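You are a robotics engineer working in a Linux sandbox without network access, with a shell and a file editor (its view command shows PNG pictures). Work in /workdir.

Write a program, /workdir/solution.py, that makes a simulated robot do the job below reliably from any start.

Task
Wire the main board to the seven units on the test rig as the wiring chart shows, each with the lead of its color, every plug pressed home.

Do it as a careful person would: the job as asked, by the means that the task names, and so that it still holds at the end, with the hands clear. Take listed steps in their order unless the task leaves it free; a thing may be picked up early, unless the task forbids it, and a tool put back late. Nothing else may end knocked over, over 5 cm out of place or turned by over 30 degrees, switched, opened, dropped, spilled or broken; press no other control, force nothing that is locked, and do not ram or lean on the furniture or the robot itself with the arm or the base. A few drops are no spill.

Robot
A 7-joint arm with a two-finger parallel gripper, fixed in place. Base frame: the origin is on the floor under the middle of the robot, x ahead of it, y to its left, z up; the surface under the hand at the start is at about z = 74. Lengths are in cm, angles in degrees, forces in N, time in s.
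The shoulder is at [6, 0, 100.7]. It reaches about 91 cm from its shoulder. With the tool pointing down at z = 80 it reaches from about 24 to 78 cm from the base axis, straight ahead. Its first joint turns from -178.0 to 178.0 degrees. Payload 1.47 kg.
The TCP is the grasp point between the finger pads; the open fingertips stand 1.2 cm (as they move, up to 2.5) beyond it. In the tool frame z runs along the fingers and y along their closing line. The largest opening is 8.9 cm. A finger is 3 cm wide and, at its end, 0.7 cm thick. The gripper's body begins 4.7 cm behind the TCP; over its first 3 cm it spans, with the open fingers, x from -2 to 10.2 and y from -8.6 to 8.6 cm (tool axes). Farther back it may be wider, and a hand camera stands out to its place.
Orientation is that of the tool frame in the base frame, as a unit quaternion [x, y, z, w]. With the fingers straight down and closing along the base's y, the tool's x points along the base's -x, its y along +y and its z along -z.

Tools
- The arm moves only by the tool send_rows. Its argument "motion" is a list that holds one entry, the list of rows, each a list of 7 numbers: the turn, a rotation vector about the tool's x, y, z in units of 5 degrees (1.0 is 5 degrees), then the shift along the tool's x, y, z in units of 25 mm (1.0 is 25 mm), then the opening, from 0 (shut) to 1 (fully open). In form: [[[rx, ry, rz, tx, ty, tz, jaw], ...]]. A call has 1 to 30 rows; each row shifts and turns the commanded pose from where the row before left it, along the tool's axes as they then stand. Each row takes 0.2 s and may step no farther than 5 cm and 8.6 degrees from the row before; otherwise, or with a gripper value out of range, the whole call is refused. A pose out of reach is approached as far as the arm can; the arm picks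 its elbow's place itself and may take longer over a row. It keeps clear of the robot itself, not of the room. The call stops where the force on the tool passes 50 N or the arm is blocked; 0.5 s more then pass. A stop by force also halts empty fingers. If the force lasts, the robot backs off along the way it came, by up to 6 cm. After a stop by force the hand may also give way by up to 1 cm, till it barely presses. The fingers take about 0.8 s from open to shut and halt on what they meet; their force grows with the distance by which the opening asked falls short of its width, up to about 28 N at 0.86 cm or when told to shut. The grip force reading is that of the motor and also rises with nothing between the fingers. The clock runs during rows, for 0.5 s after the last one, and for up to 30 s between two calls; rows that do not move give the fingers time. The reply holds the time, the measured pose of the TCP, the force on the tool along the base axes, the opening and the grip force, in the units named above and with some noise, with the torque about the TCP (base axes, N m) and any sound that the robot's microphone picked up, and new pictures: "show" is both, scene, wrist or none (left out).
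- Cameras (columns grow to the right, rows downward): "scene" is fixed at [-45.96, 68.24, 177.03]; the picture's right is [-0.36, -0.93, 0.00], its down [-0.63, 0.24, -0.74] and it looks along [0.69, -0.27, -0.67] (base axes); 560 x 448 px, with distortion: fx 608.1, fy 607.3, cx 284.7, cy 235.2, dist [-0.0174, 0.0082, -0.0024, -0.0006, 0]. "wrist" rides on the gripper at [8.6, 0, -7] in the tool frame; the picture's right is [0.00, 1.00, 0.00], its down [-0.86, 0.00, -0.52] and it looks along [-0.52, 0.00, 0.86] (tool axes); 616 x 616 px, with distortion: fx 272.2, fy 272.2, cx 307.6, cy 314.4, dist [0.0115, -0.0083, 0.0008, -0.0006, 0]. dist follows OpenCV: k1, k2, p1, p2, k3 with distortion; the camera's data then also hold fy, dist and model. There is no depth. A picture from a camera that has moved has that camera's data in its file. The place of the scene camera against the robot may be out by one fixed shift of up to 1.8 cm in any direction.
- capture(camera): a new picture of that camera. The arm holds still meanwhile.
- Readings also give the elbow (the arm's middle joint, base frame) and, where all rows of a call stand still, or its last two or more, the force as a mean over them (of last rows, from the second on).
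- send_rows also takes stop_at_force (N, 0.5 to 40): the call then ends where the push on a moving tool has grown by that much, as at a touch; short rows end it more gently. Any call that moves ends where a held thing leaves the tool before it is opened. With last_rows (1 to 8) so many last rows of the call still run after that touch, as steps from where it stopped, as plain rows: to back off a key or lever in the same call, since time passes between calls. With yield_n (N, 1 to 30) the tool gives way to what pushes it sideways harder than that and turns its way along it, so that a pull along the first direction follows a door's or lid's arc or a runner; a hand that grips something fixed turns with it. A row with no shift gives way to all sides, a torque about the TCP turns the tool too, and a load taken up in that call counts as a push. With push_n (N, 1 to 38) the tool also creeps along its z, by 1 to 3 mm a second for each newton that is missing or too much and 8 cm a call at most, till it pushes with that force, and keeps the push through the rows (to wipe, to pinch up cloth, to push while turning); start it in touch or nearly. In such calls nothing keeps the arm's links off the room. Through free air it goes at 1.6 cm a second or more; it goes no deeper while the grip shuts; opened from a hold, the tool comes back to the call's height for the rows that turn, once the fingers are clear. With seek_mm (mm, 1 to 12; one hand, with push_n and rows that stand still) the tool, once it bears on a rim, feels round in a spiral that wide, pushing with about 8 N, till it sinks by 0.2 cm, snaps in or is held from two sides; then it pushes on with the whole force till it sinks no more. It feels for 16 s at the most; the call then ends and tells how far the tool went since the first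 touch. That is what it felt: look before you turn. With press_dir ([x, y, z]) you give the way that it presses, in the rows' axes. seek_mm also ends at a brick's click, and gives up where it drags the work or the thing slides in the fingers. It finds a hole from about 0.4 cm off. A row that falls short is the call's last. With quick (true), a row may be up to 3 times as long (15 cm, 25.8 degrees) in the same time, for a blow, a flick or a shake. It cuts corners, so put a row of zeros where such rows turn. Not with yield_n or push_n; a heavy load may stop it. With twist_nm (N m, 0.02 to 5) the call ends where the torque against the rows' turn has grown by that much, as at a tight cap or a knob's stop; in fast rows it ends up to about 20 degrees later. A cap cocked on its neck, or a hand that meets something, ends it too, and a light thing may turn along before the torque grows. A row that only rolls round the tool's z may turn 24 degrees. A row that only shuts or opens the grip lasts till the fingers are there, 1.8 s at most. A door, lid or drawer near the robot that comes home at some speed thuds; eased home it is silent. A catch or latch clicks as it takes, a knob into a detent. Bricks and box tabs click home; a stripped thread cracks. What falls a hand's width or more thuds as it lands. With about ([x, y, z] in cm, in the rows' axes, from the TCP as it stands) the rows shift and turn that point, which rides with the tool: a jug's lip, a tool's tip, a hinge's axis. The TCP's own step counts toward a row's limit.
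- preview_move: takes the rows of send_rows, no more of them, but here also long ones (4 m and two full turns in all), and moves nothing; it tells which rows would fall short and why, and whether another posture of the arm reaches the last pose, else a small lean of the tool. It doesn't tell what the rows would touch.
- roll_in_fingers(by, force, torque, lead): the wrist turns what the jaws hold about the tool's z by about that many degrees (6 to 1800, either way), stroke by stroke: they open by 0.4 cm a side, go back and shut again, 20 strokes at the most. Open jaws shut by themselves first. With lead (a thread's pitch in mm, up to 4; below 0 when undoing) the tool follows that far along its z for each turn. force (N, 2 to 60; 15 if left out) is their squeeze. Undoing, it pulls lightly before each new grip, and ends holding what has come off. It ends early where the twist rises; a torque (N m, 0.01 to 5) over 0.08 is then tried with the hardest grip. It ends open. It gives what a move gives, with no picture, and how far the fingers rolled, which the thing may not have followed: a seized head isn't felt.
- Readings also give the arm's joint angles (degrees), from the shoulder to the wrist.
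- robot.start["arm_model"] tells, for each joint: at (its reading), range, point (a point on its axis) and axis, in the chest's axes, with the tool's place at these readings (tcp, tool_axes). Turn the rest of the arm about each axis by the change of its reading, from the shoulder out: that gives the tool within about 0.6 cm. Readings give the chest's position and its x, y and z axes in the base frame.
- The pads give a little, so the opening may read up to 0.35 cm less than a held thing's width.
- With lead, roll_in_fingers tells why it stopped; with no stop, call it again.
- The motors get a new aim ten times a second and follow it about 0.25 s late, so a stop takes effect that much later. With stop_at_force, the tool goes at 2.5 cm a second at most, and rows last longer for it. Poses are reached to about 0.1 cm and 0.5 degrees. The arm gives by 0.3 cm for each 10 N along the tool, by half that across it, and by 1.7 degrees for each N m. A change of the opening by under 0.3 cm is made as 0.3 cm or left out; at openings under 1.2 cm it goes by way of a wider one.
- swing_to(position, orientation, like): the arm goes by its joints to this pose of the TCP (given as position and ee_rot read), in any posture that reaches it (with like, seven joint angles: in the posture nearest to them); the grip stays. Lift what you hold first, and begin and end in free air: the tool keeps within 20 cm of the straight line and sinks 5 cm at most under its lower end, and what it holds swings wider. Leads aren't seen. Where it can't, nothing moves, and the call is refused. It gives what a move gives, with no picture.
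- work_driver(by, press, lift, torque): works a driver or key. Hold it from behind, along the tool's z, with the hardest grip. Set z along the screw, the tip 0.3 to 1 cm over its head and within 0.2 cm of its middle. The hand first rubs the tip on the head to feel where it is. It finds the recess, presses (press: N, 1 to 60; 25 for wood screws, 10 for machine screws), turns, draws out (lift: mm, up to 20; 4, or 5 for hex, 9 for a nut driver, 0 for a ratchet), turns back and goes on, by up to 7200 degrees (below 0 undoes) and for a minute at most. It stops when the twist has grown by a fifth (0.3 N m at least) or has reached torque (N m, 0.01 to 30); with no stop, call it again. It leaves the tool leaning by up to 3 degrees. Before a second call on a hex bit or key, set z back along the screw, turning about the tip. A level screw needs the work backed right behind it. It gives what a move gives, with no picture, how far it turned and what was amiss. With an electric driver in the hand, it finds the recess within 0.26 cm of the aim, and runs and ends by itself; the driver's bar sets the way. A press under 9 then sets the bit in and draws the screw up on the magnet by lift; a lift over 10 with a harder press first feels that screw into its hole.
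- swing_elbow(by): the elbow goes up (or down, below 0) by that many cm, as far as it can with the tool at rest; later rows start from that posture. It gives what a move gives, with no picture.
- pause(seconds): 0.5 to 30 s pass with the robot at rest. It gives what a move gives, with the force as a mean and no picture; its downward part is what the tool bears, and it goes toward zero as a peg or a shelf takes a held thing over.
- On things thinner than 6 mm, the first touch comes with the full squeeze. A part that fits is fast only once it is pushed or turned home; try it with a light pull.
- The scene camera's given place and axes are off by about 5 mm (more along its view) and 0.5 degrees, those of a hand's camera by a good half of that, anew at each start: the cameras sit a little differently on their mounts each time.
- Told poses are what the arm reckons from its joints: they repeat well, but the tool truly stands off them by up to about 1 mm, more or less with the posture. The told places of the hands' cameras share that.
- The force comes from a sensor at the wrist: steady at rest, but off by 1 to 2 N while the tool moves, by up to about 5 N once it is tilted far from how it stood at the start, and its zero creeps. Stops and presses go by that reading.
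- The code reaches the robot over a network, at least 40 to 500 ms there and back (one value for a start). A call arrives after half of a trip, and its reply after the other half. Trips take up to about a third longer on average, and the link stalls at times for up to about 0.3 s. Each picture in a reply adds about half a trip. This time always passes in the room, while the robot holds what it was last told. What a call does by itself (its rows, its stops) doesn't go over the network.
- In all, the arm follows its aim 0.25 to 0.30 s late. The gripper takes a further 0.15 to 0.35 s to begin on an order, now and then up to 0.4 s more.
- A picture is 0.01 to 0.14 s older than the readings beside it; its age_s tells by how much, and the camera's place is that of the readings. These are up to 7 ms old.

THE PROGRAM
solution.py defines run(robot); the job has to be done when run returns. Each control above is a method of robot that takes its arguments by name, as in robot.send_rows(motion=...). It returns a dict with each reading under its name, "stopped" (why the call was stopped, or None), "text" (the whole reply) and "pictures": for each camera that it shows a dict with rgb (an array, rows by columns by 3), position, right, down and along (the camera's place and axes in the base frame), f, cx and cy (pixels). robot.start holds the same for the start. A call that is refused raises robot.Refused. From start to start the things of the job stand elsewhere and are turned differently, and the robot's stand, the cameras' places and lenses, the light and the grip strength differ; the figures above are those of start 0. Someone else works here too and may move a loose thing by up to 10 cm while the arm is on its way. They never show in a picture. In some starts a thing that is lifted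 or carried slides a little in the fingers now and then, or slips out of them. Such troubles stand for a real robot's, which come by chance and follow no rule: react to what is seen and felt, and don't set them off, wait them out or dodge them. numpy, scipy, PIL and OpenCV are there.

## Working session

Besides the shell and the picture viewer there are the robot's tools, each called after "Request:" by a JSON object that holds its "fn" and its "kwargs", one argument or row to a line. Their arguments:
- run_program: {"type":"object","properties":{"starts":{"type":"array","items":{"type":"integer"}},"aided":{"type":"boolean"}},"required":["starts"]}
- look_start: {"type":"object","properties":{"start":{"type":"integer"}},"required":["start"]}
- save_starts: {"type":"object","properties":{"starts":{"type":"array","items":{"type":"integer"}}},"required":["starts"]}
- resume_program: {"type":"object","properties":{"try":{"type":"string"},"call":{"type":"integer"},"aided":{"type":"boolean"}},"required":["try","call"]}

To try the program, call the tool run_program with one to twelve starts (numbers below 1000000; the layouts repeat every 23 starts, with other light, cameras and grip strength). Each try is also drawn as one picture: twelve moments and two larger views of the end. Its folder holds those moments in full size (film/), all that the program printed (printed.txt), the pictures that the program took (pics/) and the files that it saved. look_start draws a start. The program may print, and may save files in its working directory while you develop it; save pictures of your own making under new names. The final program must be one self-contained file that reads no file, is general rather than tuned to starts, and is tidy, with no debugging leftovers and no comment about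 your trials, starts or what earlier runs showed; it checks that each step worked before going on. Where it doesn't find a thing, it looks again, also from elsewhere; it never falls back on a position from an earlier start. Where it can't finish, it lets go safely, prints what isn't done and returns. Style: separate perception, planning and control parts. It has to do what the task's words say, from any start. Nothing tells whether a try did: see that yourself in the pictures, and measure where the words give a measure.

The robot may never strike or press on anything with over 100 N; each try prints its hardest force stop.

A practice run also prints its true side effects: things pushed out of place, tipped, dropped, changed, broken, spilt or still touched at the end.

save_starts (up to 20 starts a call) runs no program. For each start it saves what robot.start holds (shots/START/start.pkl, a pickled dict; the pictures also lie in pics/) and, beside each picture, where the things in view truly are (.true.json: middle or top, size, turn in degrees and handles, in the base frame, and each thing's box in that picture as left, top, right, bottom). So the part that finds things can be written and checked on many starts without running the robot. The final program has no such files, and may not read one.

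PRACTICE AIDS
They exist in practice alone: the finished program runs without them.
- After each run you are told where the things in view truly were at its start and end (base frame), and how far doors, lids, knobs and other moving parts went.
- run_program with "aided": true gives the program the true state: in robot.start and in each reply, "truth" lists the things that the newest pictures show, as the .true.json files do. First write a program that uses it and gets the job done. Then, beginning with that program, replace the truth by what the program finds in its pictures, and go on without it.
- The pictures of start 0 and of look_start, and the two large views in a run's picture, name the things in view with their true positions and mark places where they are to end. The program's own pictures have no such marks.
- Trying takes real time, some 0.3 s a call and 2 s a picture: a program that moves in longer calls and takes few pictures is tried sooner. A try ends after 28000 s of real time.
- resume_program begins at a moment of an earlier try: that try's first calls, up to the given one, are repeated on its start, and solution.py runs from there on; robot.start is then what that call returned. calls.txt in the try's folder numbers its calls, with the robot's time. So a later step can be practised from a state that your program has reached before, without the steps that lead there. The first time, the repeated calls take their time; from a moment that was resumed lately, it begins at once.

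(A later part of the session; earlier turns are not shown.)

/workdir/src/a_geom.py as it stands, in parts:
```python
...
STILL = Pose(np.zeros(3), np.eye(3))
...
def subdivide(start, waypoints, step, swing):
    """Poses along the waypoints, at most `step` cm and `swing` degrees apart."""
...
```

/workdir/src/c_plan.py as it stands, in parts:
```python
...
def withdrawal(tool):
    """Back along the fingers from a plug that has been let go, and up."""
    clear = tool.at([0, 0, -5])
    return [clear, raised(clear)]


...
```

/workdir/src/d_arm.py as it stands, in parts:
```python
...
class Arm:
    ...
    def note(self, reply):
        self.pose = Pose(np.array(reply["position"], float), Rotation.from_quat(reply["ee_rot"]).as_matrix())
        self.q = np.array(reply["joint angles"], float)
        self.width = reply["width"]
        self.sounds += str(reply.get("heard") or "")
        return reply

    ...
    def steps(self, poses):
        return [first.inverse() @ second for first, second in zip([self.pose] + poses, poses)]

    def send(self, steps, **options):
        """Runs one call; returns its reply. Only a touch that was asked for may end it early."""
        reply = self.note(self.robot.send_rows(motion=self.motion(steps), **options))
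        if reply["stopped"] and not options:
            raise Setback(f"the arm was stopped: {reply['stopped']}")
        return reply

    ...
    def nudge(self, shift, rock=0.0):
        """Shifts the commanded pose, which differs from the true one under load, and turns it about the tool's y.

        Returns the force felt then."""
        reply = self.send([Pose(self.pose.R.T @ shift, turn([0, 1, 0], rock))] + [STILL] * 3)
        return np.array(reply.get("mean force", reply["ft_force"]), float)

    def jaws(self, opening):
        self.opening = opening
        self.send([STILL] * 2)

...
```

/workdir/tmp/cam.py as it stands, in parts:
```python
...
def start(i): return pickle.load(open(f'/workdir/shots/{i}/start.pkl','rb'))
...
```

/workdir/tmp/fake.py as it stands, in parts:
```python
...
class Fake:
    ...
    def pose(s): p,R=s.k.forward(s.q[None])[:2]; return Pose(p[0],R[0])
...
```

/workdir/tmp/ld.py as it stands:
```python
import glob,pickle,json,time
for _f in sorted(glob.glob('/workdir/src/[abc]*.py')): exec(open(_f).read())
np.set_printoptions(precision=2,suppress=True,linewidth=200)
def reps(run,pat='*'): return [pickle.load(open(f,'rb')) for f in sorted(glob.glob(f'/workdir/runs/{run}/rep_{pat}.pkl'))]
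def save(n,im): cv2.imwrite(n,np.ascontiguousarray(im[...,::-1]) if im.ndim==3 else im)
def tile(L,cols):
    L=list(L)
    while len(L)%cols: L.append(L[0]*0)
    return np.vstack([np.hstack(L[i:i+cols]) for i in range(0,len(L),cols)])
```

```bash
cd /workdir; cat tmp/dev.py tmp/lg.sh tmp/ev.py tmp/s1.py mk.sh; ls runs | tail -30; ls runs/015_start0 | head -20; nproc
```

```text
# ---- practice instrumentation (never part of the final file)
import pickle as _pk, time as _time
np.set_printoptions(precision=2,suppress=True,linewidth=220)
_S=dict(t=0,truth=[],job=None,n=0,call=0,press=None)
def _ypr(R):
    z=R[:,2]; y=heading(z); p=-np.degrees(np.arcsin(z[2])); r=heading((plug_axes(y,p).T@R)[:,0]); return np.array([y,p,r]).round(0)
def _pl(P):
    r=_S['job'].bench.rig; P=r.inverse()@P; return f'{P.p.round(1)} {_ypr(P.R)}'
def _log(*a):
    s=f"[{_S['call']} {_S['t']:.0f}s] "+' '.join(str(x) for x in a)
    open('log.txt','a').write(s+'\n')
def _truth(colour,P):
    c=[t for t in _S['truth'] if t['name']==colour+' plug']
    if not c: return ''
    t=min(c,key=lambda t:np.linalg.norm(t['centre']-P.p)); y=_ypr(P.R)
    return f"| err {P.into(t['centre'])} dpitch {90-t['tilt']-y[1]:.0f}"
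class _Rob:
    def __init__(s,r): s.r=r; s.start=r.start; s.Refused=r.Refused
    def __getattr__(s,n):
        def f(**k):
            if n=='preview_move':
                rep=s.r.preview_move(**k)
                if 'short' in rep['text']: _log('  preview',rep['text'][:150])
                return rep
            _S['call']+=1
            try: rep=getattr(s.r,n)(**k)
            except s.r.Refused as e:
                _log('REFUSED',n,str(e)[:150],np.round(k.get('like',[]))); _S['call']-=1; raise
            _S['t']=rep.get('time',_S['t']); _S['last']=rep
            if rep.get('truth') is not None and rep.get('pictures'): _S['truth']=rep['truth']
            if n=='capture':
                _S['n']+=1; p=dict(rep['pictures'][k['camera']]); p['rgb']=cv2.imencode('.png',p['rgb'])[1]
                j=_S['job']; b=j.bench; _pk.dump(dict(pic=p,truth=rep.get('truth'),mount=b.mount and tuple(b.mount),rig=b.rig and tuple(b.rig),tool=tuple(j.arm.pose),
                    seated={k:tuple(v) for k,v in b.seated.items()},grip=j.hand.grip and (tuple(j.hand.grip.hold),j.hand.grip.width)),open(f"v{_S['call']:03d}.pkl",'wb'))
            elif n=='swing_to':
                off=np.abs(np.array(rep['joint angles'])-k['like']).max().round()
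                if off>12 or rep.get('stopped'): _log('  swing',np.round(k['like']),'off',off,rep.get('stopped'))
            if _S['press'] is not None and 'mean force' in rep: _S['press'].append((rep['position'][2],rep['mean force'][2],(rep.get('heard') or '')+('r%+.0f'%(5*k['motion'][0][0][1]) if abs(k['motion'][0][0][1])>.01 else '')))
            elif 'out of reach' in rep['text']: _log('  SHORT',rep['text'].split('out of reach')[1][30:170])
            elif (rep.get('stopped') and 'stop_at_force' not in k) or rep.get('heard'):
                _log('  >',(rep.get('stopped') or '')[:110],'heard',rep.get('heard'),'F',rep.get('ft_force'),'w',rep.get('width'))
            return rep
        return f
def _wrap(cls,name,pre=None,post=None):
    g=getattr(cls,name)
    def f(self,*a,**k):
        if pre: pre(self,*a,**k)
        try: r=g(self,*a,**k)
        except Setback as e:
            _S['press']=None
            if not getattr(e,'_l',0): e._l=1; _log('SETBACK',name,str(e)[:200],'w',_S['job'].arm.width,'q',_S['job'].arm.q.round())
            raise
        if post: post(self,r,*a,**k)
        return r
    setattr(cls,name,f)
def _gr(g): return f'lean {np.degrees(np.arctan2(g.hold.R[2,2],-g.hold.R[0,2])):.0f} w {g.width:.1f} open {g.opening:.1f} tipx {g.hold.out([-1.5,0,FINGER_REACH])[0]:.2f}'
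def _inhand(self):
    if 'truth' in _S['last'] or _LOOK: self.bench.look(); return _truth(_S['lead'].colour,self.arm.pose@self.grip.hold.inverse())
    return ''
_LOOK=True
def _pressed(s,r,tip,aim,*a,**k):
    P=_S['press']; _S['press']=None; z0=aim[2]-(s.pose.R@tip)[2]; _log('   press',' '.join(f'{z-z0:.2f}/{f-P[0][1]:.0f}{h}' for z,f,h in P[1:-1]))
_wrap(Bench,'survey',post=lambda s,r,*a:_log('rig',s.rig.p,round(heading(s.rig.R[:,0]),1),'mount',s.mount.p,np.degrees(rotvec(s.mount.R)),'grip',_S['last'].get('gripper_force'),''.join(f'{l.colour[0]}{l.unit-7}{"f" if l.body is FLAT_BODY else ""} ' for l in s.leads)))
_wrap(Bench,'scan',post=lambda s,r,spot:_log('scan',spot,' '.join(l.colour+':'+''.join('(%.0f,%.0f%s)'%(*s.rig.into(p.pose.p)[:2],'c'*int(p.crowded)) for p in s.records[l.colour].plugs)+(f'b{s.records[l.colour].buried:.1f}' if s.records[l.colour].buried>.05 else '') for l in s.loose() if any(np.linalg.norm(s.rig.into(p.pose.p)[:2]-spot)<30 for p in s.records[l.colour].plugs))))
_wrap(Bench,'inspect',post=lambda s,r,lead,*a:_log('  inspect',lead.colour,*((_pl(r),f'h {hover(lead,r):.1f}',_truth(lead.colour,r)) if r else ('NONE',s.rig.into(a[0]).round()))))
_wrap(Bench,'search'); _wrap(Bench,'check',pre=lambda s:_S.update(fits=[]),post=lambda s,r:_log('check',' '.join(_S['fits']),'| proud',[k for _,k in r],'out',[k for k in range(14) if k not in s.seated]))
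_fs=fit_seated
def fit_seated(views,lead,seat):
    P,q=_fs(views,lead,seat); k=np.argmin(np.linalg.norm(_S['job'].bench.rig.out(SOCKETS)-seat.p,axis=1))
    t=[t for t in _S['truth'] if t['name']==lead.colour+' plug' and np.linalg.norm(t['centre']-seat.p)<1.5]
    _S['fits'].append(f"{lead.colour[:2]}{'JU'[k//7]} q{q:.1f} h{P.p[2]-seat.p[2]:.2f}"+(f"({t[0]['centre'][2]-74-SOCKETS[k,2]-1.2+1e-6:.1f}/{t[0]['tilt']})" if t else '')); return P,q
_wrap(Hand,'take',post=lambda s,r,*a:r or _log('  no grip'))
_wrap(Hand,'take_seated',post=lambda s,r,lead,k,w:_log('  took seated',lead.colour,k,_gr(s.grip),'side',round(attitude(s.bench.rig.inverse()@s.grip.plug)[0]),'width',s.arm.width))
_wrap(Arm,'feel',post=lambda s,r,g,st,f:r and f>5 and _log('  FELT',(s.pose.p-g.p),_S['last']['ft_force']))
_wrap(Hand,'grasp',post=lambda s,r,lead,g:_log('  grasped',_gr(s.grip),'width',s.arm.width,'N',_S['last'].get('gripper_force'),_truth(lead.colour,s.grip.plug)))
_wrap(Hand,'carry',post=lambda s,r,w:_log('  carried side',round(attitude(s.bench.rig.inverse()@r)[0]),'w',s.arm.width,_inhand(s)))
_wrap(Arm,'press',pre=lambda *a,**k:_S.update(press=[]),post=_pressed)
_wrap(Arm,'holds_fast',post=lambda s,r:_log('   holds',r))
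_wrap(Hand,'insert',post=lambda s,r,seat:_log('  HOME' if r else '  IN','off',seat.into((s.arm.pose@s.grip.hold.inverse()).out([0,0,2.1]))-[0,0,2.1]))
for _n in ('connect_board','connect_other_end','start_over','lay_down'): _wrap(Job,_n,pre=lambda s,lead,*a,_n=_n:(_S.update(lead=lead),_log('==',_n,lead.colour)))
def run(robot):
    job=Job(_Rob(robot)); _S['job']=job; t=_time.process_time()
    try: job.work()
    finally:
        _log('end',sorted(job.bench.seated),'sounds',job.arm.sounds,'cpu',round(_time.process_time()-t)); print('seated',len(job.bench.seated),'time',_S['t'])
#!/bin/bash
# lg.sh RUN FROM TO : compact log between call numbers
awk -v a=$2 -v b=$3 '{n=substr($1,2)+0; if(n>=a&&n<=b) print}' /workdir/runs/$1/log.txt | sed -E 's/ [0-9]+s\]//; s/^\[//; s/ +/ /g; s/\[ /[/g; s/ q \[.*//; s/ \| err/ e/; s/dpitch/dp/; s/width/W/; s/N 2[0-9.]+//; s/connect_//' | cut -c1-${4:-170}
import re,sys,glob
for run in sys.argv[1:]:
    out=[];cur='';np_=0;last=None;rock=''
    for l in open(f'/workdir/runs/{run}/log.txt'):
        n=l[1:].split()[0]; t=l.split('] ',1)[1].strip(); e=None
        if t.startswith('== '):
            _,k,c=t.split()
            if k.startswith('connect'): cur=c[:2]+('A' if 'board' in k else 'B'); np_=0; side=''; rock=''
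            else: e={'lay_down':'lay','start_over':'OVER'}[k]
        elif t.startswith('grasped'): lean=t.split()[2]
        elif t.startswith('carried'): side=f'{lean}/{(int(t.split()[2])+180)%360-180}'
        elif t.startswith('press'): np_+=1; rock='r'*t.count('r-4')
        elif t.startswith('HOME'): out.append(f'{cur}:{side}'+(f'x{np_}' if np_>1 else '')+rock)
        elif t.startswith('IN'): e=f'IN({side},x{np_})'
        elif t.startswith('SETBACK'): e='!'+re.sub(r'.*(not found|squarely|in the way|left the tool|not where|no way on|not go|slipped|limit at \d+|short|no grip|no pose|can be taken).*',r'\1',t).replace(' ','_')[:20]
        elif t.startswith('>') and ('heard pop' in t or 'thud' in t): e=re.search(r'heard ([a-z, ]+) F',t)[1].replace(' ','').upper()
        elif t.startswith('no grip'): e='nogrip'
        elif t.startswith('SHORT'): e='SHORT'
        elif t.startswith('preview'): e='pv'
        elif t.startswith('took'): e='P'+t.split()[3]; cur=''
        elif 'NONE' in t: e='none'
        if e and (cur,e)!=last: out.append(f'{n}.{cur}{e}')
        if e: last=(cur,e)
    print(run[4:],' '.join(out))
exec(open('/workdir/tmp/t10.py').read())
import sys
out=sys.argv[1]; cols=int(sys.argv[2]); sc=float(sys.argv[3]); L=[]
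for a in sys.argv[4:]:
    run,ns=a.split(':')
    for n in ns.split(','):
        V=vs(run); n=int(n); n=V[n] if n<0 else max(k for k in V if k<=n)
        im=cv2.resize(loadv(run,n).rgb[...,::-1].copy(),None,fx=sc,fy=sc,interpolation=cv2.INTER_AREA if sc<1 else cv2.INTER_CUBIC)
        cv2.putText(im,f'{run[-7:]} {n}',(3,14),0,0.5,(0,255,255),1); L.append(im)
while len(L)%cols: L.append(L[0]*0)
cv2.imwrite(out,np.vstack([np.hstack(L[i:i+cols]) for i in range(0,len(L),cols)]))
#!/bin/bash
# usage: mk.sh [dev]
cd /workdir; cat src/[a-e]*.py > solution.py; [ -n "$1" ] && cat tmp/$1.py >> solution.py; python -m py_compile solution.py && wc -l solution.py
005_start0
005_start1
005_start11
005_start4
006_start11
007_start0
007_start1
007_start11
008_start11
009_start11
010_start11
011_start11
012_start11
013_start0
013_start1
013_start11
013_start3
014_start1
015_start0
015_start1
015_start10
015_start11
015_start2
015_start3
015_start4
015_start5
015_start6
015_start7
015_start8
015_start9
calls.txt
film
film.png
log.txt
pics
printed.txt
solution.py
v004.pkl
v006.pkl
v008.pkl
v010.pkl
v015.pkl
v019.pkl
v022.pkl
v024.pkl
v029.pkl
v031.pkl
v035.pkl
v056.pkl
v058.pkl
2
```

```bash
cd /workdir; python tmp/ev.py 015_start{0,1,2,3,4,5,6,7,8,9,10,11}; ls runs/015_start2/film
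```

```text
start0 puA:68/-180 puB:56/-180 98.yeAlay yeA:68/0 yeB:59/-90r whA:68/0x2 215.whAPOP 245.puBnogrip 245.puBOVER 251.P2 251.lay 252.POP,THUD 252.!left_the_tool 288.whB!not_where 300.whBnogrip 300.whBOVER 306.P4 306.lay 307.POP whA:68/0 377.whB!squarely whB:64/-180r 420.grAlay grA:68/0 grB:62/-180 514.puA!not_found 584.orAlay orA:68/0 orB:61/-90r reA:68/-180 708.reB!in_the_way reB:50/-90 blA:68/-180x8rr blB:56/-90r 892.puA!not_found 1065.P5 1138.P3
00_0s.png
01_40s.png
02_69s.png
03_109s.png
04_138s.png
05_202s.png
06_250s.png
07_364s.png
08_454s.png
09_634s.png
10_743s.png
11_835s.pngTraceback (most recent call last):
  File "/workdir/tmp/ev.py", line 5, in <module>
    n=l[1:].split()[0]; t=l.split('] ',1)[1].strip(); e=None
                          ~~~~~~~~~~~~~~~^^^
IndexError: list index out of range
```

View /workdir/runs/015_start2/film.png

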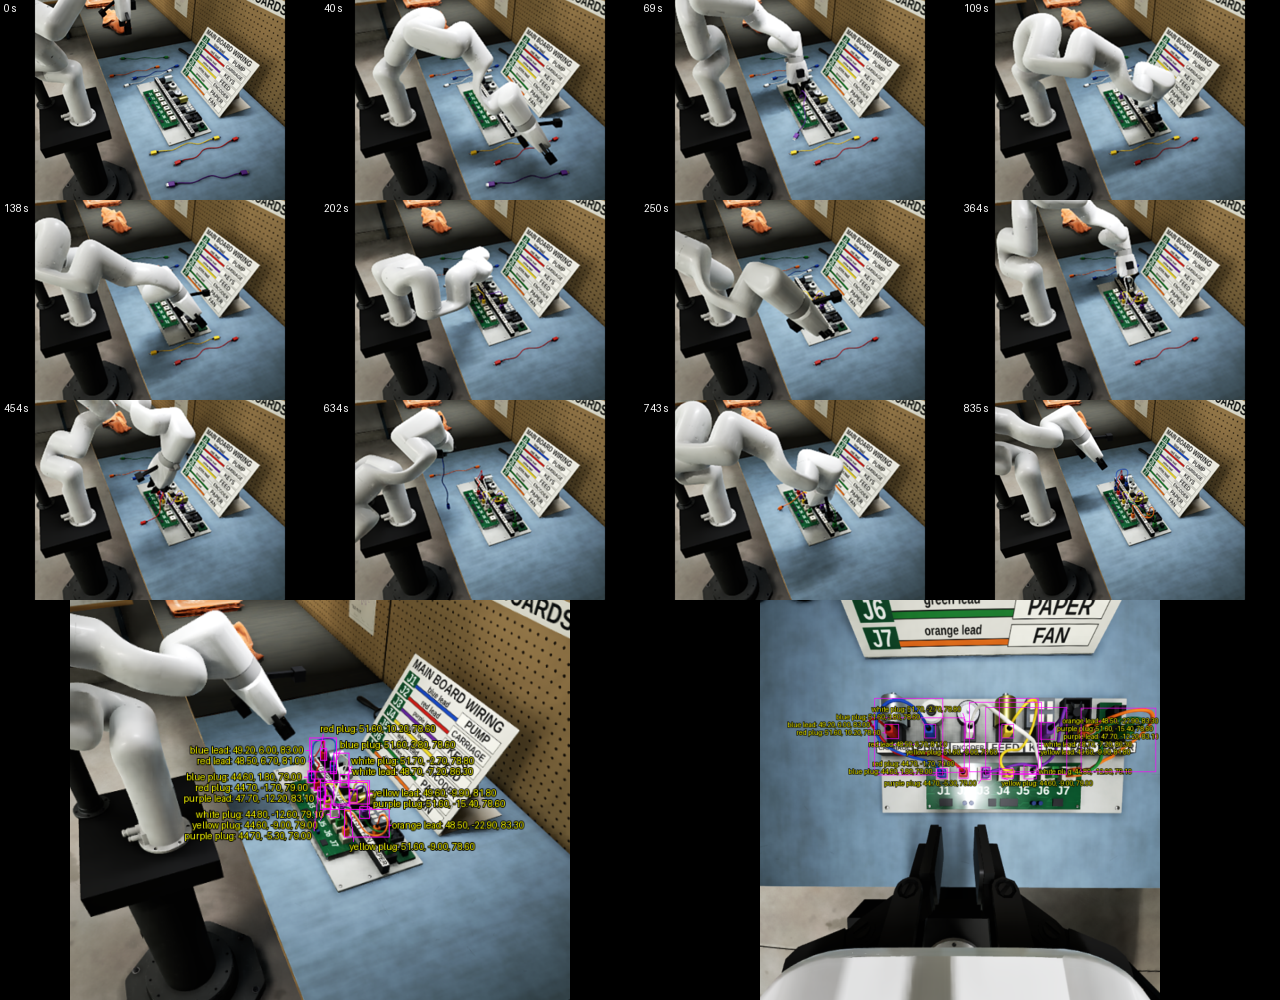

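```bash
cd /workdir; sed -i "s/        n=l\[1:\].split()\[0\];/        if not l.startswith('[') or '] ' not in l: continue\n        n=l[1:].split()[0];/" tmp/ev.py; python tmp/ev.py 015_start{1,2,3,4,5,6,7,8,9,10,11}
```

```text
start1 puA:68/-180 puB:53/0r 92.yeAlay yeA:68/0 yeB:65/-90r 168.yeBPOP 202.yeBnone 222.yeBnogrip 231.yeBlay 252.yeB!squarely 270.yeBlay 317.yeBIN(56/-90,x1) 325.P10 whA:68/0x5 whB:59/-180x12rrr 677.grA!not_go grA:68/0 730.grBnogrip 730.grBOVER 735.P5 735.lay 736.POP 776.yeBnone 794.yeBnogrip 794.yeBOVER 800.P3 800.lay 801.POP 837.yeAlay 847.yeApv 861.yeA!in_the_way 881.yeAlay 948.yeA!not_go 950.yeASHORT 953.grATHUD 963.grAlay grA:68/0 grB:57/-90x2r reA:68/-180 reB:55/-90 blA:68/-180 blB:62/-90r orA:68/0 orB:57/-90 1259.yeA!not_found 1344.yeAPOP 1344.yeA!limit_at_127
start2 puA:68/-180 puB:56/0 yeA:50/0 yeB:61/-90x2rr whA:56/0x2 whB:58/-180x2r reA:68/-180 reB:56/-90 grA:68/0 grB:59/0 blA:68/-180 blB:54/-90 orA:68/0 orB:66/-90
start3 whA:56/0 whB:59/-180 96.yeAlay yeA:68/-180 yeB:61/-90 186.grAlay grA:68/0 246.grB!no_way_on grB:62/-180 294.puAlay 301.puATHUD,THUD 307.puApv 319.puA!not_found orA:62/0 orB:60/-90rrrr reA:67/-180 reB:57/-90r blA:68/-180 blB:55/-90r 851.P12 866.P5 897.P12
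start4 yeA:62/0 yeB:61/-90 puA:68/-180x2r 133.puBnogrip 143.puB!squarely puB:54/-90 whA:68/0 whB:61/-180x5r 293.grAlay grA:68/0 grB:58/-90 reA:68/-180 reB:57/-90 blA:68/-180 483.blB!SETBACK_inspect_the_ 501.blBnone blB:52/-90 orA:68/0 592.orBnone 643.orBOVER 648.P6 648.lay 649.POP 692.orAnone 692.orA!not_where 728.orAnone 728.orA!not_where 765.orAnone 765.orA!not_where orA:68/0 orB:68/-90
start5 puA:68/-180 puB:55/-90 96.yeAlay yeA:68/0 yeB:63/-90r 191.whA!left_the_tool whA:63/0 whB:58/-180x4 reA:68/-180x2r reB:59/-90r grA:50/0 grB:64/-180 blA:68/-180 484.blB!in_the_way 515.blBlay blB:50/-90 orA:68/0 orB:57/-90rrr
start6 whA:62/0 whB:58/-180 88.yeAlay yeA:68/-180 yeB:62/-90 166.grAnogrip 178.grAlay grA:68/0 grB:57/-180x2rr 280.puAlay puA:68/-180 puB:48/-90r reA:68/-180 reB:64/-90r blA:68/-180 blB:55/-90 orA:68/0 orB:58/-90
start7 puA:68/-180 puB:56/-90 93.yeAlay yeA:68/0 yeB:58/-90r whA:62/0 whB:55/-180 grA:68/0 grB:57/-90 orA:68/0 346.orB!in_the_way 369.orBlay orB:62/-90 421.reAlay reA:68/-180 480.reB!in_the_way reB:63/-90 blA:68/-180 564.blB!in_the_way 595.blBlay blB:50/-90
start8 puA:68/-180x7 puB:56/-180x2 155.yeAlay yeA:68/0 yeB:58/-90 whA:56/0 266.whAPOP 293.puBnogrip 293.puBOVER 299.P2 299.lay 300.POP 327.whBnogrip 327.whBOVER 332.P4 332.lay 333.POP whA:68/0 635.whB!not_go whB:54/-180rr 683.puAlay 704.puA!no_way_on 719.puA!not_where puA:68/-180 puB:68/0x2 reA:68/-180 reB:61/-90x2 888.grAlay grA:68/0 grB:59/-90x2rr blA:68/-180 blB:60/-90x2 orA:68/0 orB:57/-90x2rr 1170.yeBnone 1217.yeBOVER 1223.P3 1223.lay 1224.POP,POP,POP,POP,POP,THUD 1225.!slipped 1229.THUD,THUD 1252.puBnogrip 1252.puBOVER 1257.P2 1257.lay 1258.POP 1296.puA!not_where 1318.puAlay 1341.puA!not_where 1370.yeA!squarely yeA:68/0 yeB:67/-90 1461.whAnone 1461.whA!not_where 1482.whA!not_found puA:50/-180r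 1577.puBnone puB:48/-90 1647.whA!not_found
start9 puA:68/-180 puB:58/-90 104.yeAlay yeA:68/0 yeB:63/-90 190.whAlay 212.whA!no_way_on 233.whAlay whA:68/0 whB:61/-180 315.grAlay grA:50/-90 370.grBnogrip 376.grBlay grB:53/-90 reA:68/-180 reB:69/-90 blA:68/-180 blB:51/-90 orA:68/0 orB:62/-90
start10 yeA:68/0x2 yeB:53/-90 puA:68/-180 puB:55/-90 whA:50/0x3 whB:62/-180x4 285.grA!no_way_on grA:67/0x5 grB:62/-180x4 420.grBPOP puB:51/-90 orA:68/0x5 orB:58/-90r 588.reAlay 648.reA!not_go 670.reAlay reA:68/-180 reB:56/-90r blA:68/-180 blB:58/-90x3
start11 puA:68/-180 puB:62/-90r 97.yeAlay yeA:68/0 yeB:64/-90r 182.whAlay whA:68/0 whB:62/-90x10 358.grAlay grA:68/0 grB:58/-90 reA:50/-180 reB:58/-90r blA:68/-180 blB:55/-90 orA:68/0 orB:56/-90
```

```bash
cd /workdir; grep -n "127\|stopped" runs/015_start1/log.txt | cut -c1-260; tmp/lg.sh 015_start3 230 330
```

```text
119:[709 1270s]   carried side 0 w 1.8 
250:[1270 2344s] scan (-48, -8) 
251:[1275 2354s] scan (48, -8) 
252:[1277 2361s] scan (-44, 24) 
253:[1279 2367s] scan (44, 24) 
254:[1279 2367s] SETBACK search the yellow lead was not found w 2.19 q [-69.  49.  22.  52.  13.  63. -61.]
255:[1279 2367s] == connect_board yellow
275:[1344 2510s]   > stopped in row 1: the force on the tool passed its limit at 127 N (the readings are from after the stop); the  heard pop F [0.8, 1.7, 2.0] w 0.57
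276:[1344 2510s] SETBACK take_seated the arm was stopped: stopped in row 1: the force on the tool passed its limit at 127 N (the readings are from after the stop); the commanded pose is now the measured one w 0.57 q [  43.   35.  -74.  141.  -84.  -42. -105.]
231 == other_end green
237 inspect green [-10.8 -13. 1.2] [-122. 28. 180.] h 0.0 
246 grasped lean 62 w 1.8 open 3.4 tipx -0.86 W 1.81  
246 SETBACK carry the arm finds no way on with the plug w 1.81
249 == other_end green
254 inspect green [-10.7 -13.2 1.2] [-123. 27. -175.] h 0.0 
262 grasped lean 62 w 1.8 open 3.4 tipx -0.79 W 1.81  
264 carried side 180 w 1.81 
280 press 1.02/0 0.81/2 0.71/4 0.66/7 0.52/10 0.48/13 0.42/15 0.03/14snap 0.02/15 0.01/19 -0.01/21
280 HOME off [0.03 0.07 -0.02]
282 == board purple
286 inspect purple [39.7 16.1 0.6] [84. -0. 0.] h 0.0 e [0. -0.04 0.04] dp 0
294 grasped lean 60 w 1.8 open 3.4 tipx -0.10 W 1.84  e [-0. 0.05 0.02] dp 0
294 == lay_down purple
297 carried side 180 w 1.84 e [0.04 0.01 0.02] dp -1
301 > heard thud, thud F [0.6, 0.9, 0.4] w 3.4
302 scan (36, 6) red:(31,14)
302 == board purple
304 scan (0, -10) 
307 scan (-36, 6) blue:(-41,25)(-40,-4) orange:(-36,11)(-31,-17)b2.1
307 preview would fall short: row 2, 3, 4 (row 2: the arm would meet the robot's body; short by 8.6 cm and 0.0 degrees; another posture of the arm reaches the las
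308 REFUSED swing_to it found no way there; nothing moved [164. 66. -114. 138. 42. 56. 27.]
311 scan (-48, -8) blue:(-41,24)(-40,-4) orange:(-36,11c)(-31,-17)b1.5
313 scan (-44, 24) blue:(-40,-4)(-42,25) orange:(-36,11)(-31,-17)b1.5
315 scan (36, 6) red:(31,14)
317 scan (48, -8) red:(31,14)(42,-12)
319 scan (44, 24) red:(31,14)(42,-12)
319 SETBACK search the purple lead was not found w 3.4
320 == board purple
322 scan (0, -10) 
324 scan (-36, 6) blue:(-41,25)(-40,-4) orange:(-36,11)(-31,-17)b3.3
326 scan (36, 6) red:(31,14)
328 scan (-48, -8) blue:(-42,24)(-40,-4) orange:(-36,11c)(-31,-17)b3.9
```

```bash
cd /workdir; sed -n '270,282p' runs/015_start1/log.txt | cut -c1-600; grep -n " 25[01][0-9]\.\| 249[0-9]\." runs/015_start1/calls.txt | cut -c1-220; head -3 runs/015_start1/calls.txt
```

```text
[1317 2456s] scan (-44, 24) 
[1319 2462s] scan (44, 24) 
[1319 2462s] SETBACK search the yellow lead was not found w 2.19 q [-69.  47.  20.  55.  16.  62. -62.]
[1336 2489s] check blJ q0.8 h-0.00(0.0/3) blU q0.7 h-0.16(0.0/2) reJ q0.9 h0.02(0.0/3) reU q0.7 h-0.27(0.0/3) puJ q0.7 h0.02(0.1/1) puU q0.7 h-0.00(0.0/2) whJ q0.2 h-0.05(0.0/2) whU q0.1 h0.16(0.1/1) grJ q0.8 h0.06 grU q0.7 h-0.06 orJ q0.9 h-0.03 orU q0.5 h-0.00 | proud [9] out [3, 10]
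[1340 2502s]   FELT [-0.31 -0.06  0.61] [-1.2, 1.7, 4.9]
[1344 2510s]   > stopped in row 1: the force on the tool passed its limit at 127 N (the readings are from after the stop); the  heard pop F [0.8, 1.7, 2.0] w 0.57
[1344 2510s] SETBACK take_seated the arm was stopped: stopped in row 1: the force on the tool passed its limit at 127 N (the readings are from after the stop); the commanded pose is now the measured one w 0.57 q [  43.   35.  -74.  141.  -84.  -42. -105.]
[1361 2536s] check blJ q0.8 h0.01(0.0/3) blU q0.7 h-0.08(0.0/2) reJ q0.9 h0.03(0.0/3) reU q0.7 h-0.22(0.0/3) puJ q0.7 h0.05(0.1/1) puU q0.8 h-0.02(0.0/2) whJ q0.2 h-0.04(0.0/3) whU q-0.3 h-0.16 grJ q0.8 h0.07 grU q0.7 h-0.06 orJ q0.9 h-0.02 orU q0.5 h-0.02 | proud [] out [3, 10]
[1361 2536s] end [0, 1, 2, 4, 5, 6, 7, 8, 9, 11, 12, 13] sounds snapsnapsnapsnappopsnapsnapsnappoppopthudsnapsnapsnapsnapsnapsnapsnapsnappop cpu 147
1501:1501 2494.3 s swing_to
1502:1502 2496.4 s swing_to
1503:1503 2496.6 s preview_move
1504:1504 2498.0 s send_rows
1505:1505 2501.5 s send_rows
1506:1506 2503.7 s send_rows
1507:1507 2503.9 s preview_move
1508:1508 2505.3 s send_rows
1509:1509 2508.5 s send_rows
1510:1510 2510.0 s send_rows
1511:1511 2511.8 s send_rows
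1512:1512 2513.2 s send_rows
1513:1513 2514.8 s send_rows
1514:1514 2515.0 s preview_move
1515:1515 2516.4 s send_rows
1516:1516 2516.6 s capture
1517:1517 2517.1 s preview_move
1518:1518 2518.6 s send_rows
1519:1519 2518.8 s capture
1 4.9 s swing_to
2 5.2 s preview_move
3 6.3 s send_rows
```

```bash
cd /workdir; cat tmp/t10.py; python tmp/s1.py tmp/a.png 4 0.6 015_start3:286,294,297,302,304 015_start1:861,948,963
```

```text
exec(open('/workdir/tmp/ld.py').read())
W=[('blue',0,0,1),('red',0,1,0),('purple',1,2,4),('yellow',0,3,3),('white',1,4,2),('green',1,5,6),('orange',0,6,5)]
LEADS={c:Lead(c,FLAT_BODY if f else ROUND_BODY,j,7+u) for c,f,j,u in W}
def overlay(view,lead,pose,h=2.9,size=240):
    c=view.project(pose.p); s=view.scale(pose.p)*h; k=size/(2*s)
    M=np.array([[k,0,size/2-k*c[0]],[0,k,size/2-k*c[1]]]); im=cv2.warpAffine(view.rgb,M,(size,size),flags=cv2.INTER_CUBIC)
    C=np.array(list(itertools.product((-1,1),repeat=3))); P=view.project(pose.out(C*lead.body))@M[:,:2].T+M[:,2]
    for i,j in itertools.combinations(range(8),2):
        if abs(C[i]-C[j]).sum()==2: cv2.line(im,tuple(P[i].round().astype(int).tolist()),tuple(P[j].round().astype(int).tolist()),(0,255,255),1)
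    P=view.project(pose.out([[0,0,1.2],[0,0,2.2]]))@M[:,:2].T+M[:,2]; cv2.line(im,*[tuple(p.round().astype(int).tolist()) for p in P],(255,0,255),1)
    return im
def ypr(R):
    z=R[:,2]; y=heading(z); p=-np.degrees(np.arcsin(z[2])); r=heading((plug_axes(y,p).T@R)[:,0]); return np.array([y,p,r]).round(1)
def loadv(run,n):
    d=pickle.load(open(f'/workdir/runs/{run}/v{n:03d}.pkl','rb')); p=d['pic']; p['rgb']=cv2.imdecode(p['rgb'],1)
    v=View(p,d['mount'] and Pose(*d['mount']),d['rig'] and Pose(*d['rig'])); v.truth=d['truth'] or []; v.rig=d['rig'] and Pose(*d['rig']); v.tool=Pose(*d['tool']); return v
def vs(run): return sorted(int(f.split('/v')[-1][:-4]) for f in glob.glob(f'/workdir/runs/{run}/v*.pkl'))
def layer_ov(view,lead,pose,size=240):
    import copy; v=copy.copy(view); L=view.layers(lead.colour); v.rgb=(np.dstack([L[...,0],L[...,0],np.maximum(L[...,0],L[...,1])])*255).astype(np.uint8); return overlay(v,lead,pose,size=size)
```

View /workdir/tmp/a.png

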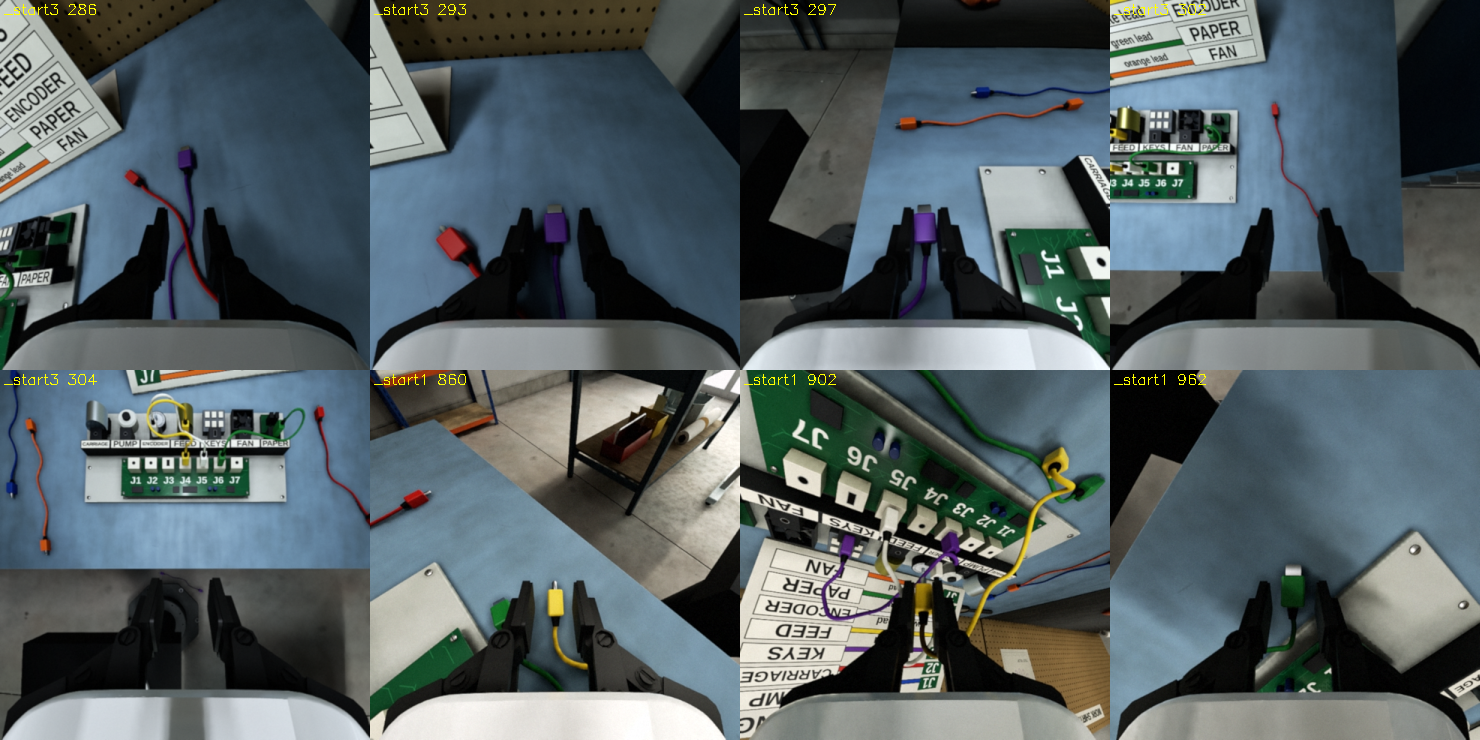

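```bash
cd /workdir; cat runs/015_start1/printed.txt | cut -c1-300 | tail -30; cat tmp/ld.py; cat tmp/fake.py
```

```text
yellow lead: the fingers did not close squarely on the yellow plug
green lead: the plug did not go into its socket
yellow lead: something is in the way of the yellow plug
yellow lead: the plug did not go into its socket
yellow lead: the yellow lead was not found
yellow lead: the yellow lead was not found
yellow lead: the yellow lead was not found
yellow lead: the yellow lead was not found
white plug: the arm was stopped: stopped in row 1: the force on the tool passed its limit at 127 N (the readings are from after the stop); the commanded pose is now the measured one
Not done: the yellow lead from J4.
seated 12 time 2535.7
import glob,pickle,json,time
for _f in sorted(glob.glob('/workdir/src/[abc]*.py')): exec(open(_f).read())
np.set_printoptions(precision=2,suppress=True,linewidth=200)
def reps(run,pat='*'): return [pickle.load(open(f,'rb')) for f in sorted(glob.glob(f'/workdir/runs/{run}/rep_{pat}.pkl'))]
def save(n,im): cv2.imwrite(n,np.ascontiguousarray(im[...,::-1]) if im.ndim==3 else im)
def tile(L,cols):
    L=list(L)
    while len(L)%cols: L.append(L[0]*0)
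    return np.vstack([np.hstack(L[i:i+cols]) for i in range(0,len(L),cols)])
import sys,glob,pickle,json,time
for _f in sorted(glob.glob('/workdir/src/[a-e]*.py')): exec(open(_f).read())
np.set_printoptions(precision=1,suppress=True,linewidth=220)
W=[('blue',0,0,1),('red',0,1,0),('purple',1,2,4),('yellow',0,3,3),('white',1,4,2),('green',1,5,6),('orange',0,6,5)]
LEADS=[Lead(c,FLAT_BODY if f else ROUND_BODY,j,7+u) for c,f,j,u in W]
class Fake:
    class Refused(Exception): pass
    def __init__(s,st): s.start=st; s.k=Kinematics(st); s.q=np.array(st['joint angles']); s.t=0; s.w=8.9; s.nsw=0; s.maxq4=0
    def pose(s): p,R=s.k.forward(s.q[None])[:2]; return Pose(p[0],R[0])
    def rep(s):
        P=s.pose(); return {'position':P.p,'ee_rot':Rotation.from_matrix(P.R).as_quat(),'joint angles':s.q,'ft_force':[0,0,0],'width':s.w,'stopped':None,'heard':'snap','text':''}
    def preview_move(s,motion): return {'text':''}
    def send_rows(s,motion,**k):
        P=s.pose()
        for r in motion[0]:
            P=P@Pose(np.array(r[3:6])*2.5,from_rotvec(np.radians(np.array(r[:3])*5))); s.q=s.k.inverse(P,s.q[None],4)[0][0]; s.t+=.2
        s.t+=.8; s.w=max(r[6]*8.9,s.grip); return s.rep()
    def swing_to(s,position,orientation,like):
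        s.t+=1.3+np.abs(s.q-like).max()/55; s.q=np.array(like); s.nsw+=1; s.maxq4=max(s.maxq4,like[3]); return s.rep()
def layout(k,rng):
    st=pickle.load(open(f'/workdir/shots/{k}/start.pkl','rb')); v=View(st['pictures']['scene']); rig,_=locate_board(v); ch,sc=locate_chart(v,rig)
    t=json.load(open(glob.glob(f'/workdir/shots/{k}/pics/*scene*.true.json')[0])); t=t if isinstance(t,list) else t.get('things',t)
    loose={}
    for l in LEADS:
        P=[np.array(x['centre']) for x in t if x['name']==l.colour+' plug']
        if len(P)<2:
            u=-rng.uniform(28,48); v0=rng.uniform(-17,2); P=[rig.out([u,v0,.7]),rig.out([u+rng.normal(0,3),v0+28.4,.7])]
        loose[l.colour]=[Pose(a,plug_axes(heading(a-b)+rng.normal(0,6))) for a,b in (P,P[::-1])]
    return st,rig,ch,loose
def survey(s,*a):
    s.rig=T[1]; furnish(s.room,s.rig); put_chart(s.room,T[2],3.0)
    s.view([0, 3, 3.7], 24, tilt=-12); s.view([0, 22, 13], 36, tilt=-35); [s.view([0, 3, 3.7], 22, side, 25) for side in (0, -90)]
    put_chart(s.room,T[2],.3); s.leads=LEADS
    for c,P in T[3].items(): s.records[c].plugs=[Sighting(p,False) for p in P]
def scan(s,spot):
    s.view([*spot,0],39,tilt=-18)
    for c,P in T[3].items(): s.records[c].plugs=[Sighting(p,False) for p in P]
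def inspect(s,lead,place,side,reach):
    way=s.arm.reach_any(stereo_ways(place,side)); s.arm.move(way[1:])
    if lead.board in s.seated:
        place=s.rig.out(np.r_[s.rig.into(place)[:2],1])
        r=rng; pitch=r.uniform(0,30); P=Pose(place+[r.normal(0,1.5),r.normal(0,1.5),0],plug_axes(heading(place-s.seated[lead.board].p)+r.normal(0,20),pitch,r.uniform(0,180) if pitch>12 else 90*r.integers(2)))
        return P.moved(-UP*hover(lead,P))
    P=min(T[3][lead.colour],key=lambda p:np.linalg.norm(p.p-place)); return P.moved(-UP*hover(lead,P))
Bench.survey,Bench.scan,Bench.inspect=survey,scan,inspect
_shut,_carry=Hand.shut,Hand.carry
def shut(s,lead,grip,t): f.grip=grip.width; s.lead=lead; _shut(s,lead,grip,t)
def carry(s,ways):
    e=_carry(s,ways); l=s.lead; grip=s.grip
    if e.p[2]<77: T[3][l.colour]=[e.moved([0,0,-.15]),e.at([0,0,-28]).turned([1,0,0],180).moved([0,0,-.15])]
    out.append(f"{l.colour[:3]}{'B' if l.board in s.bench.seated else 'A' if e.p[2]>77 else 'R'}:{np.degrees(np.arctan2(grip.hold.R[2,2],-grip.hold.R[0,2])):.0f}/{wrap(attitude(s.bench.rig.inverse()@e)[0]):.0f}"); return e
Hand.shut,Hand.carry=shut,carry
follow_plug=lambda v,l,p,w:p
Bench.look=lambda s:None
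spot_mouths=lambda *a:[]
fit_seated=lambda v,l,seat:(seat.moved(UP*(rng.random()<.15)),1)
_ts=Hand.take_seated
def ts(s,lead,k,w): _ts(s,lead,k,w); g=s.grip; out.append(f"P{k}:{np.degrees(np.arctan2(g.hold.R[2,2],-g.hold.R[0,2])):.0f}/{wrap(attitude(s.bench.rig.inverse()@g.plug)[0]):.0f}")
Hand.take_seated=ts
_lg=Bench.view
def lg(s,t,d,*a,**k):
    _lg(s,t,d,*a,**k)
    if 'rolls' in k and k['tilt']<-40 and 0: c=s.rig.inverse()@s.arm.pose; out.extend([f"{c.out(CAMERA).round()}{c.R[2,0]:.1f}",'|'])
Bench.view=lg
if __name__=='__main__':
  for k in map(int,sys.argv[1:]):
    rng=np.random.default_rng(k); T=layout(k%12,rng); f=Fake(T[0]); f.grip=0; j=Job(f); t=time.time(); out=[]
    try: j.work()
    except Setback as e: print('!!',e)
    print(k,'seated',len(j.bench.seated),f'sim {f.t:.0f} real {time.time()-t:.0f} swings {f.nsw} q4 {f.maxq4:.0f}',' '.join(out),flush=True)
```

```bash
cd /workdir; grep -n "heard pop" -B4 runs/015_start0/log.txt | head -8 | cut -c1-200; grep -n "heard pop" -B3 runs/015_start8/log.txt | head -4 | cut -c1-200; grep -n "heard pop" -B3 runs/015_start1/log.txt | head -4 | cut -c1-200;  grep -n "heard pop" -B3 runs/015_start10/log.txt | head -4 | cut -c1-200; ls tmp/*.py | tr '\n' ' '
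```

```text
41-[190 361s]   carried side 0 w 1.85 | err [ 0.09 -0.   -0.03] dpitch -2
42-[200 378s]    press 0.87/1 0.82/4 0.81/9 0.80/13 0.78/17
43-[213 397s]    press 0.88/0 0.78/3 0.77/8 0.62/10 0.45/11 0.40/14 0.01/12snap -0.01/16 -0.02/19 -0.04/23
44-[213 397s]   HOME off [-0.05  0.04  0.01]
45:[215 401s]   >  heard pop F [-0.2, 0.0, 0.3] w 2.59
--
52-[245 452s]   no grip
53-[245 452s] == start_over purple
46-[249 426s]   carried side 0 w 1.84 | err [0.07 0.09 0.51] dpitch -3
47-[264 449s]    press 0.96/1 0.78/3 0.72/6 0.67/10 0.50/12 0.40/15 -0.02/11snap -0.04/16 -0.04/20 -0.07/24
48-[264 449s]   HOME off [ 0.02 -0.1   0.06]
49:[266 452s]   >  heard pop F [0.2, 0.0, 0.2] w 2.6
34-[150 286s]   carried side -90 w 1.41 | err [-0.09 -0.07  0.11] dpitch -4
35-[166 312s]    press 1.13/0 1.05/2 0.89/5 0.79/7 0.71/11 0.66/13 0.61/16 0.56/20 0.50/23 -0.01/16snapr-4 -0.01/20
36-[166 312s]   HOME off [-0.05  0.07 -0.02]
37:[168 316s]   >  heard pop F [0.2, 0.1, 0.5] w 2.19
71-[405 759s]    press 1.06/0 0.98/4 0.97/7 0.97/11 0.96/15 0.95/18
72-[418 780s]    press 1.03/1 0.91/3 0.81/6 0.76/9 0.63/11 0.58/14 0.55/16 0.10/16snap 0.10/18 0.08/20
73-[418 780s]   HOME off [-0.07 -0.16 -0.11]
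74:[420 784s]   >  heard pop F [0.2, 0.2, -0.3] w 2.6
tmp/cam.py tmp/dev.py tmp/e1.py tmp/e2.py tmp/e3.py tmp/e4.py tmp/e5.py tmp/e6.py tmp/e7.py tmp/e8.py tmp/e9.py tmp/ev.py tmp/fake.py tmp/kin.py tmp/ld.py tmp/lib0.py tmp/mont.py tmp/prof.py tmp/s1.py tmp/t1.py tmp/t10.py tmp/t11.py tmp/t12.py tmp/t13.py tmp/t14.py tmp/t15.py tmp/t16.py tmp/t2.py tmp/t20.py tmp/t21.py tmp/t22.py tmp/t23.py tmp/t24.py tmp/t25.py tmp/t3.py tmp/t30.py tmp/t31.py tmp/t32.py tmp/t33.py tmp/t34.py tmp/t35.py tmp/t36.py tmp/t37.py tmp/t38.py tmp/t4.py tmp/t5.py tmp/t6.py tmp/t7.py tmp/t8.py tmp/t9.py tmp/x_common.py tmp/x_push.py 
```

```bash
cd /workdir; awk '$2>395 && $2<403' runs/015_start0/calls.txt; echo; awk '$2>447 && $2<454' runs/015_start8/calls.txt; echo; awk '$2>310 && $2<318' runs/015_start1/calls.txt; echo;  awk '$2>778 && $2<786' runs/015_start10/calls.txt
cat > tmp/x_with.py <<'EOF'

def run(robot):
    np.set_printoptions(precision=2,suppress=True,linewidth=220)
    if 'arm_model' not in robot.start: print(list(robot.start))
    class A(Arm):
        def __init__(s,robot):
            s.robot=robot; s.opening=0; s.sounds=''; s.note(robot.start)
    arm=A(robot); n=[0]
    def pic():
        for c in ('wrist','scene'):
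            cv2.imwrite(f'w{c[0]}{n[0]:02d}.png',robot.capture(camera=c)['pictures'][c]['rgb'][...,::-1])
        n[0]+=1
    pic(); arm.jaws(arm.width+0.8); pic(); start=arm.pose
    rest=arm.nudge(np.zeros(3))
    for i,p in enumerate(subdivide(arm.pose,withdrawal(arm.pose),1.0,8)):
        r=arm.send(arm.steps([p])+[STILL]*3)
        print(i,n[0],(arm.pose.p-start.p),np.array(r['mean force'])-rest,r.get('heard'))
        if i%3==2: pic()
EOF
./mk.sh x_with
```

```text
239 395.8 s send_rows
240 397.4 s send_rows
241 398.9 s send_rows
242 401.1 s send_rows

290 447.3 s send_rows
291 448.8 s send_rows
292 450.2 s send_rows
293 452.3 s send_rows
294 452.6 s preview_move

189 310.3 s send_rows
190 311.9 s send_rows
191 313.5 s send_rows
192 315.6 s send_rows

457 778.2 s send_rows
458 779.8 s send_rows
459 781.4 s send_rows
460 783.7 s send_rows
1775 solution.py
```

Request:
{"fn": "resume_program", "kwargs": {
  "try": "015_start0",
  "call": 240
}}

```text
start 0: the program ran to its end; ended at 437 s after 37 calls; force stops 0; side effects: none; picture: runs/016_start0/film.png
truly, at the start (base frame, cm): red lead middle [69.5, 5.9, 74.5]; red plug middle [56.2, 0.6, 74.7], turned -69.0 degrees; red plug middle [82.9, 10.9, 74.7], turned -70.0 degrees; blue lead middle [30.5, 61.0, 74.8]; blue plug middle [19.9, 51.4, 74.7], turned -48.0 degrees; blue plug middle [41.2, 70.5, 74.7], turned -48.0 degrees; white lead middle [29.2, 43.5, 74.3]; white plug middle [19.3, 33.2, 74.6], turned -44.0 degrees; white plug middle [39.3, 53.6, 74.6], turned -44.0 degrees; yellow lead middle [78.6, 9.6, 74.3]; yellow plug middle [68.1, -0.2, 74.7], turned -47.0 degrees; yellow plug middle [89.1, 19.3, 74.7], turned -47.0 degrees; purple lead middle [75.2, -2.2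, 74.3]; purple plug middle [64.6, -11.8, 74.6], turned -48.0 degrees; purple plug middle [85.8, 7.3, 74.6], turned -48.0 degrees; orange lead middle [29.3, 52.8, 74.3]
truly, at the end (base frame, cm): red lead middle [70.0, 3.1, 74.3]; red plug middle [56.1, 0.2, 74.7], turned -89.0 degrees; red plug middle [82.7, 9.4, 74.7], turned -54.0 degrees; blue lead middle [30.5, 61.0, 74.8]; blue plug middle [19.9, 51.4, 74.7], turned -48.0 degrees; blue plug middle [41.2, 70.5, 74.7], turned -48.0 degrees; white lead middle [46.0, 27.0, 80.5]; white plug middle [34.1, 25.8, 75.0], turned -66.0 degrees; white plug middle [54.6, 22.8, 79.0], turned -135.0 degrees; yellow lead middle [58.9, 24.7, 79.1]; yellow plug middle [52.1, 25.2, 79.0], turned 44.0 degrees; yellow plug middle [57.9, 29.6, 78.4], turned 84.0 degrees; purple lead middle [50.9, 18.4, 77.8]; purple plug middle [50.6, 5.0, 74.6], turned -5.0 degrees; purple plug middle [49.6, 27.8, 79.0], turned 44.0 degrees; orange lead middle [29.3, 52.8, 74.3]
0 2 [ 0.21 -0.24  0.97] [ 0.29 -0.12 -0.34] None
1 2 [ 0.46 -0.48  1.92] [ 0.28  0.09 -0.58] None
2 2 [ 0.75 -0.74  2.85] [ 0.36  0.02 -0.46] None
3 3 [ 0.87 -0.89  3.77] [ 0.4  -0.05 -0.34] None
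4 3 [ 1.15 -1.14  4.75] [ 0.41 -0.07 -0.5 ] None
5 3 [ 1.11 -1.11  5.65] [ 0.18 -0.04 -0.58] None
6 4 [ 1.18 -1.21  6.71] [ 0.38 -0.07 -0.39] None
7 4 [ 1.19 -1.15  7.55] [ 0.32 -0.03 -0.51] None
8 4 [ 1.13 -1.19  8.63] [ 0.25 -0.03 -0.6 ] None
9 5 [ 1.13 -1.15  9.54] [ 0.24 -0.05 -0.34] None
10 5 [ 1.15 -1.14 10.41] [ 0.4   0.18 -0.69] None
11 5 [ 1.11 -1.12 11.45] [ 0.39 -0.02 -0.56] None
12 6 [ 1.17 -1.18 12.43] [ 0.54  0.16 -0.47] None
13 6 [ 1.14 -1.16 13.35] [ 0.44  0.01 -0.67] None
14 6 [ 1.17 -1.18 14.25] [ 0.26  0.1  -0.47] None
15 7 [ 1.12 -1.17 15.35] [ 0.36  0.04 -0.59] None
16 7 [ 1.18 -1.17 16.25] [ 0.24  0.27 -0.67] None
17 7 [ 1.17 -1.19 17.18] [ 0.18  0.03 -0.61] None
18 8 [ 1.15 -1.11 18.11] [ 0.27  0.3  -0.72] None
```

```bash
cd /workdir; ls runs/016_start0; python - <<'EOF'
import cv2,numpy as np
L=[cv2.imread(f'runs/016_start0/ww{i:02d}.png')[100:560,78:538] for i in range(6)]
cv2.imwrite('tmp/a.png',np.vstack([np.hstack(L[:3]),np.hstack(L[3:])]))
EOF
```

```text
calls.txt
film
film.png
pics
printed.txt
solution.py
ws00.png
ws01.png
ws02.png
ws03.png
ws04.png
ws05.png
ws06.png
ws07.png
ww00.png
ww01.png
ww02.png
ww03.png
ww04.png
ww05.png
ww06.png
ww07.png
```

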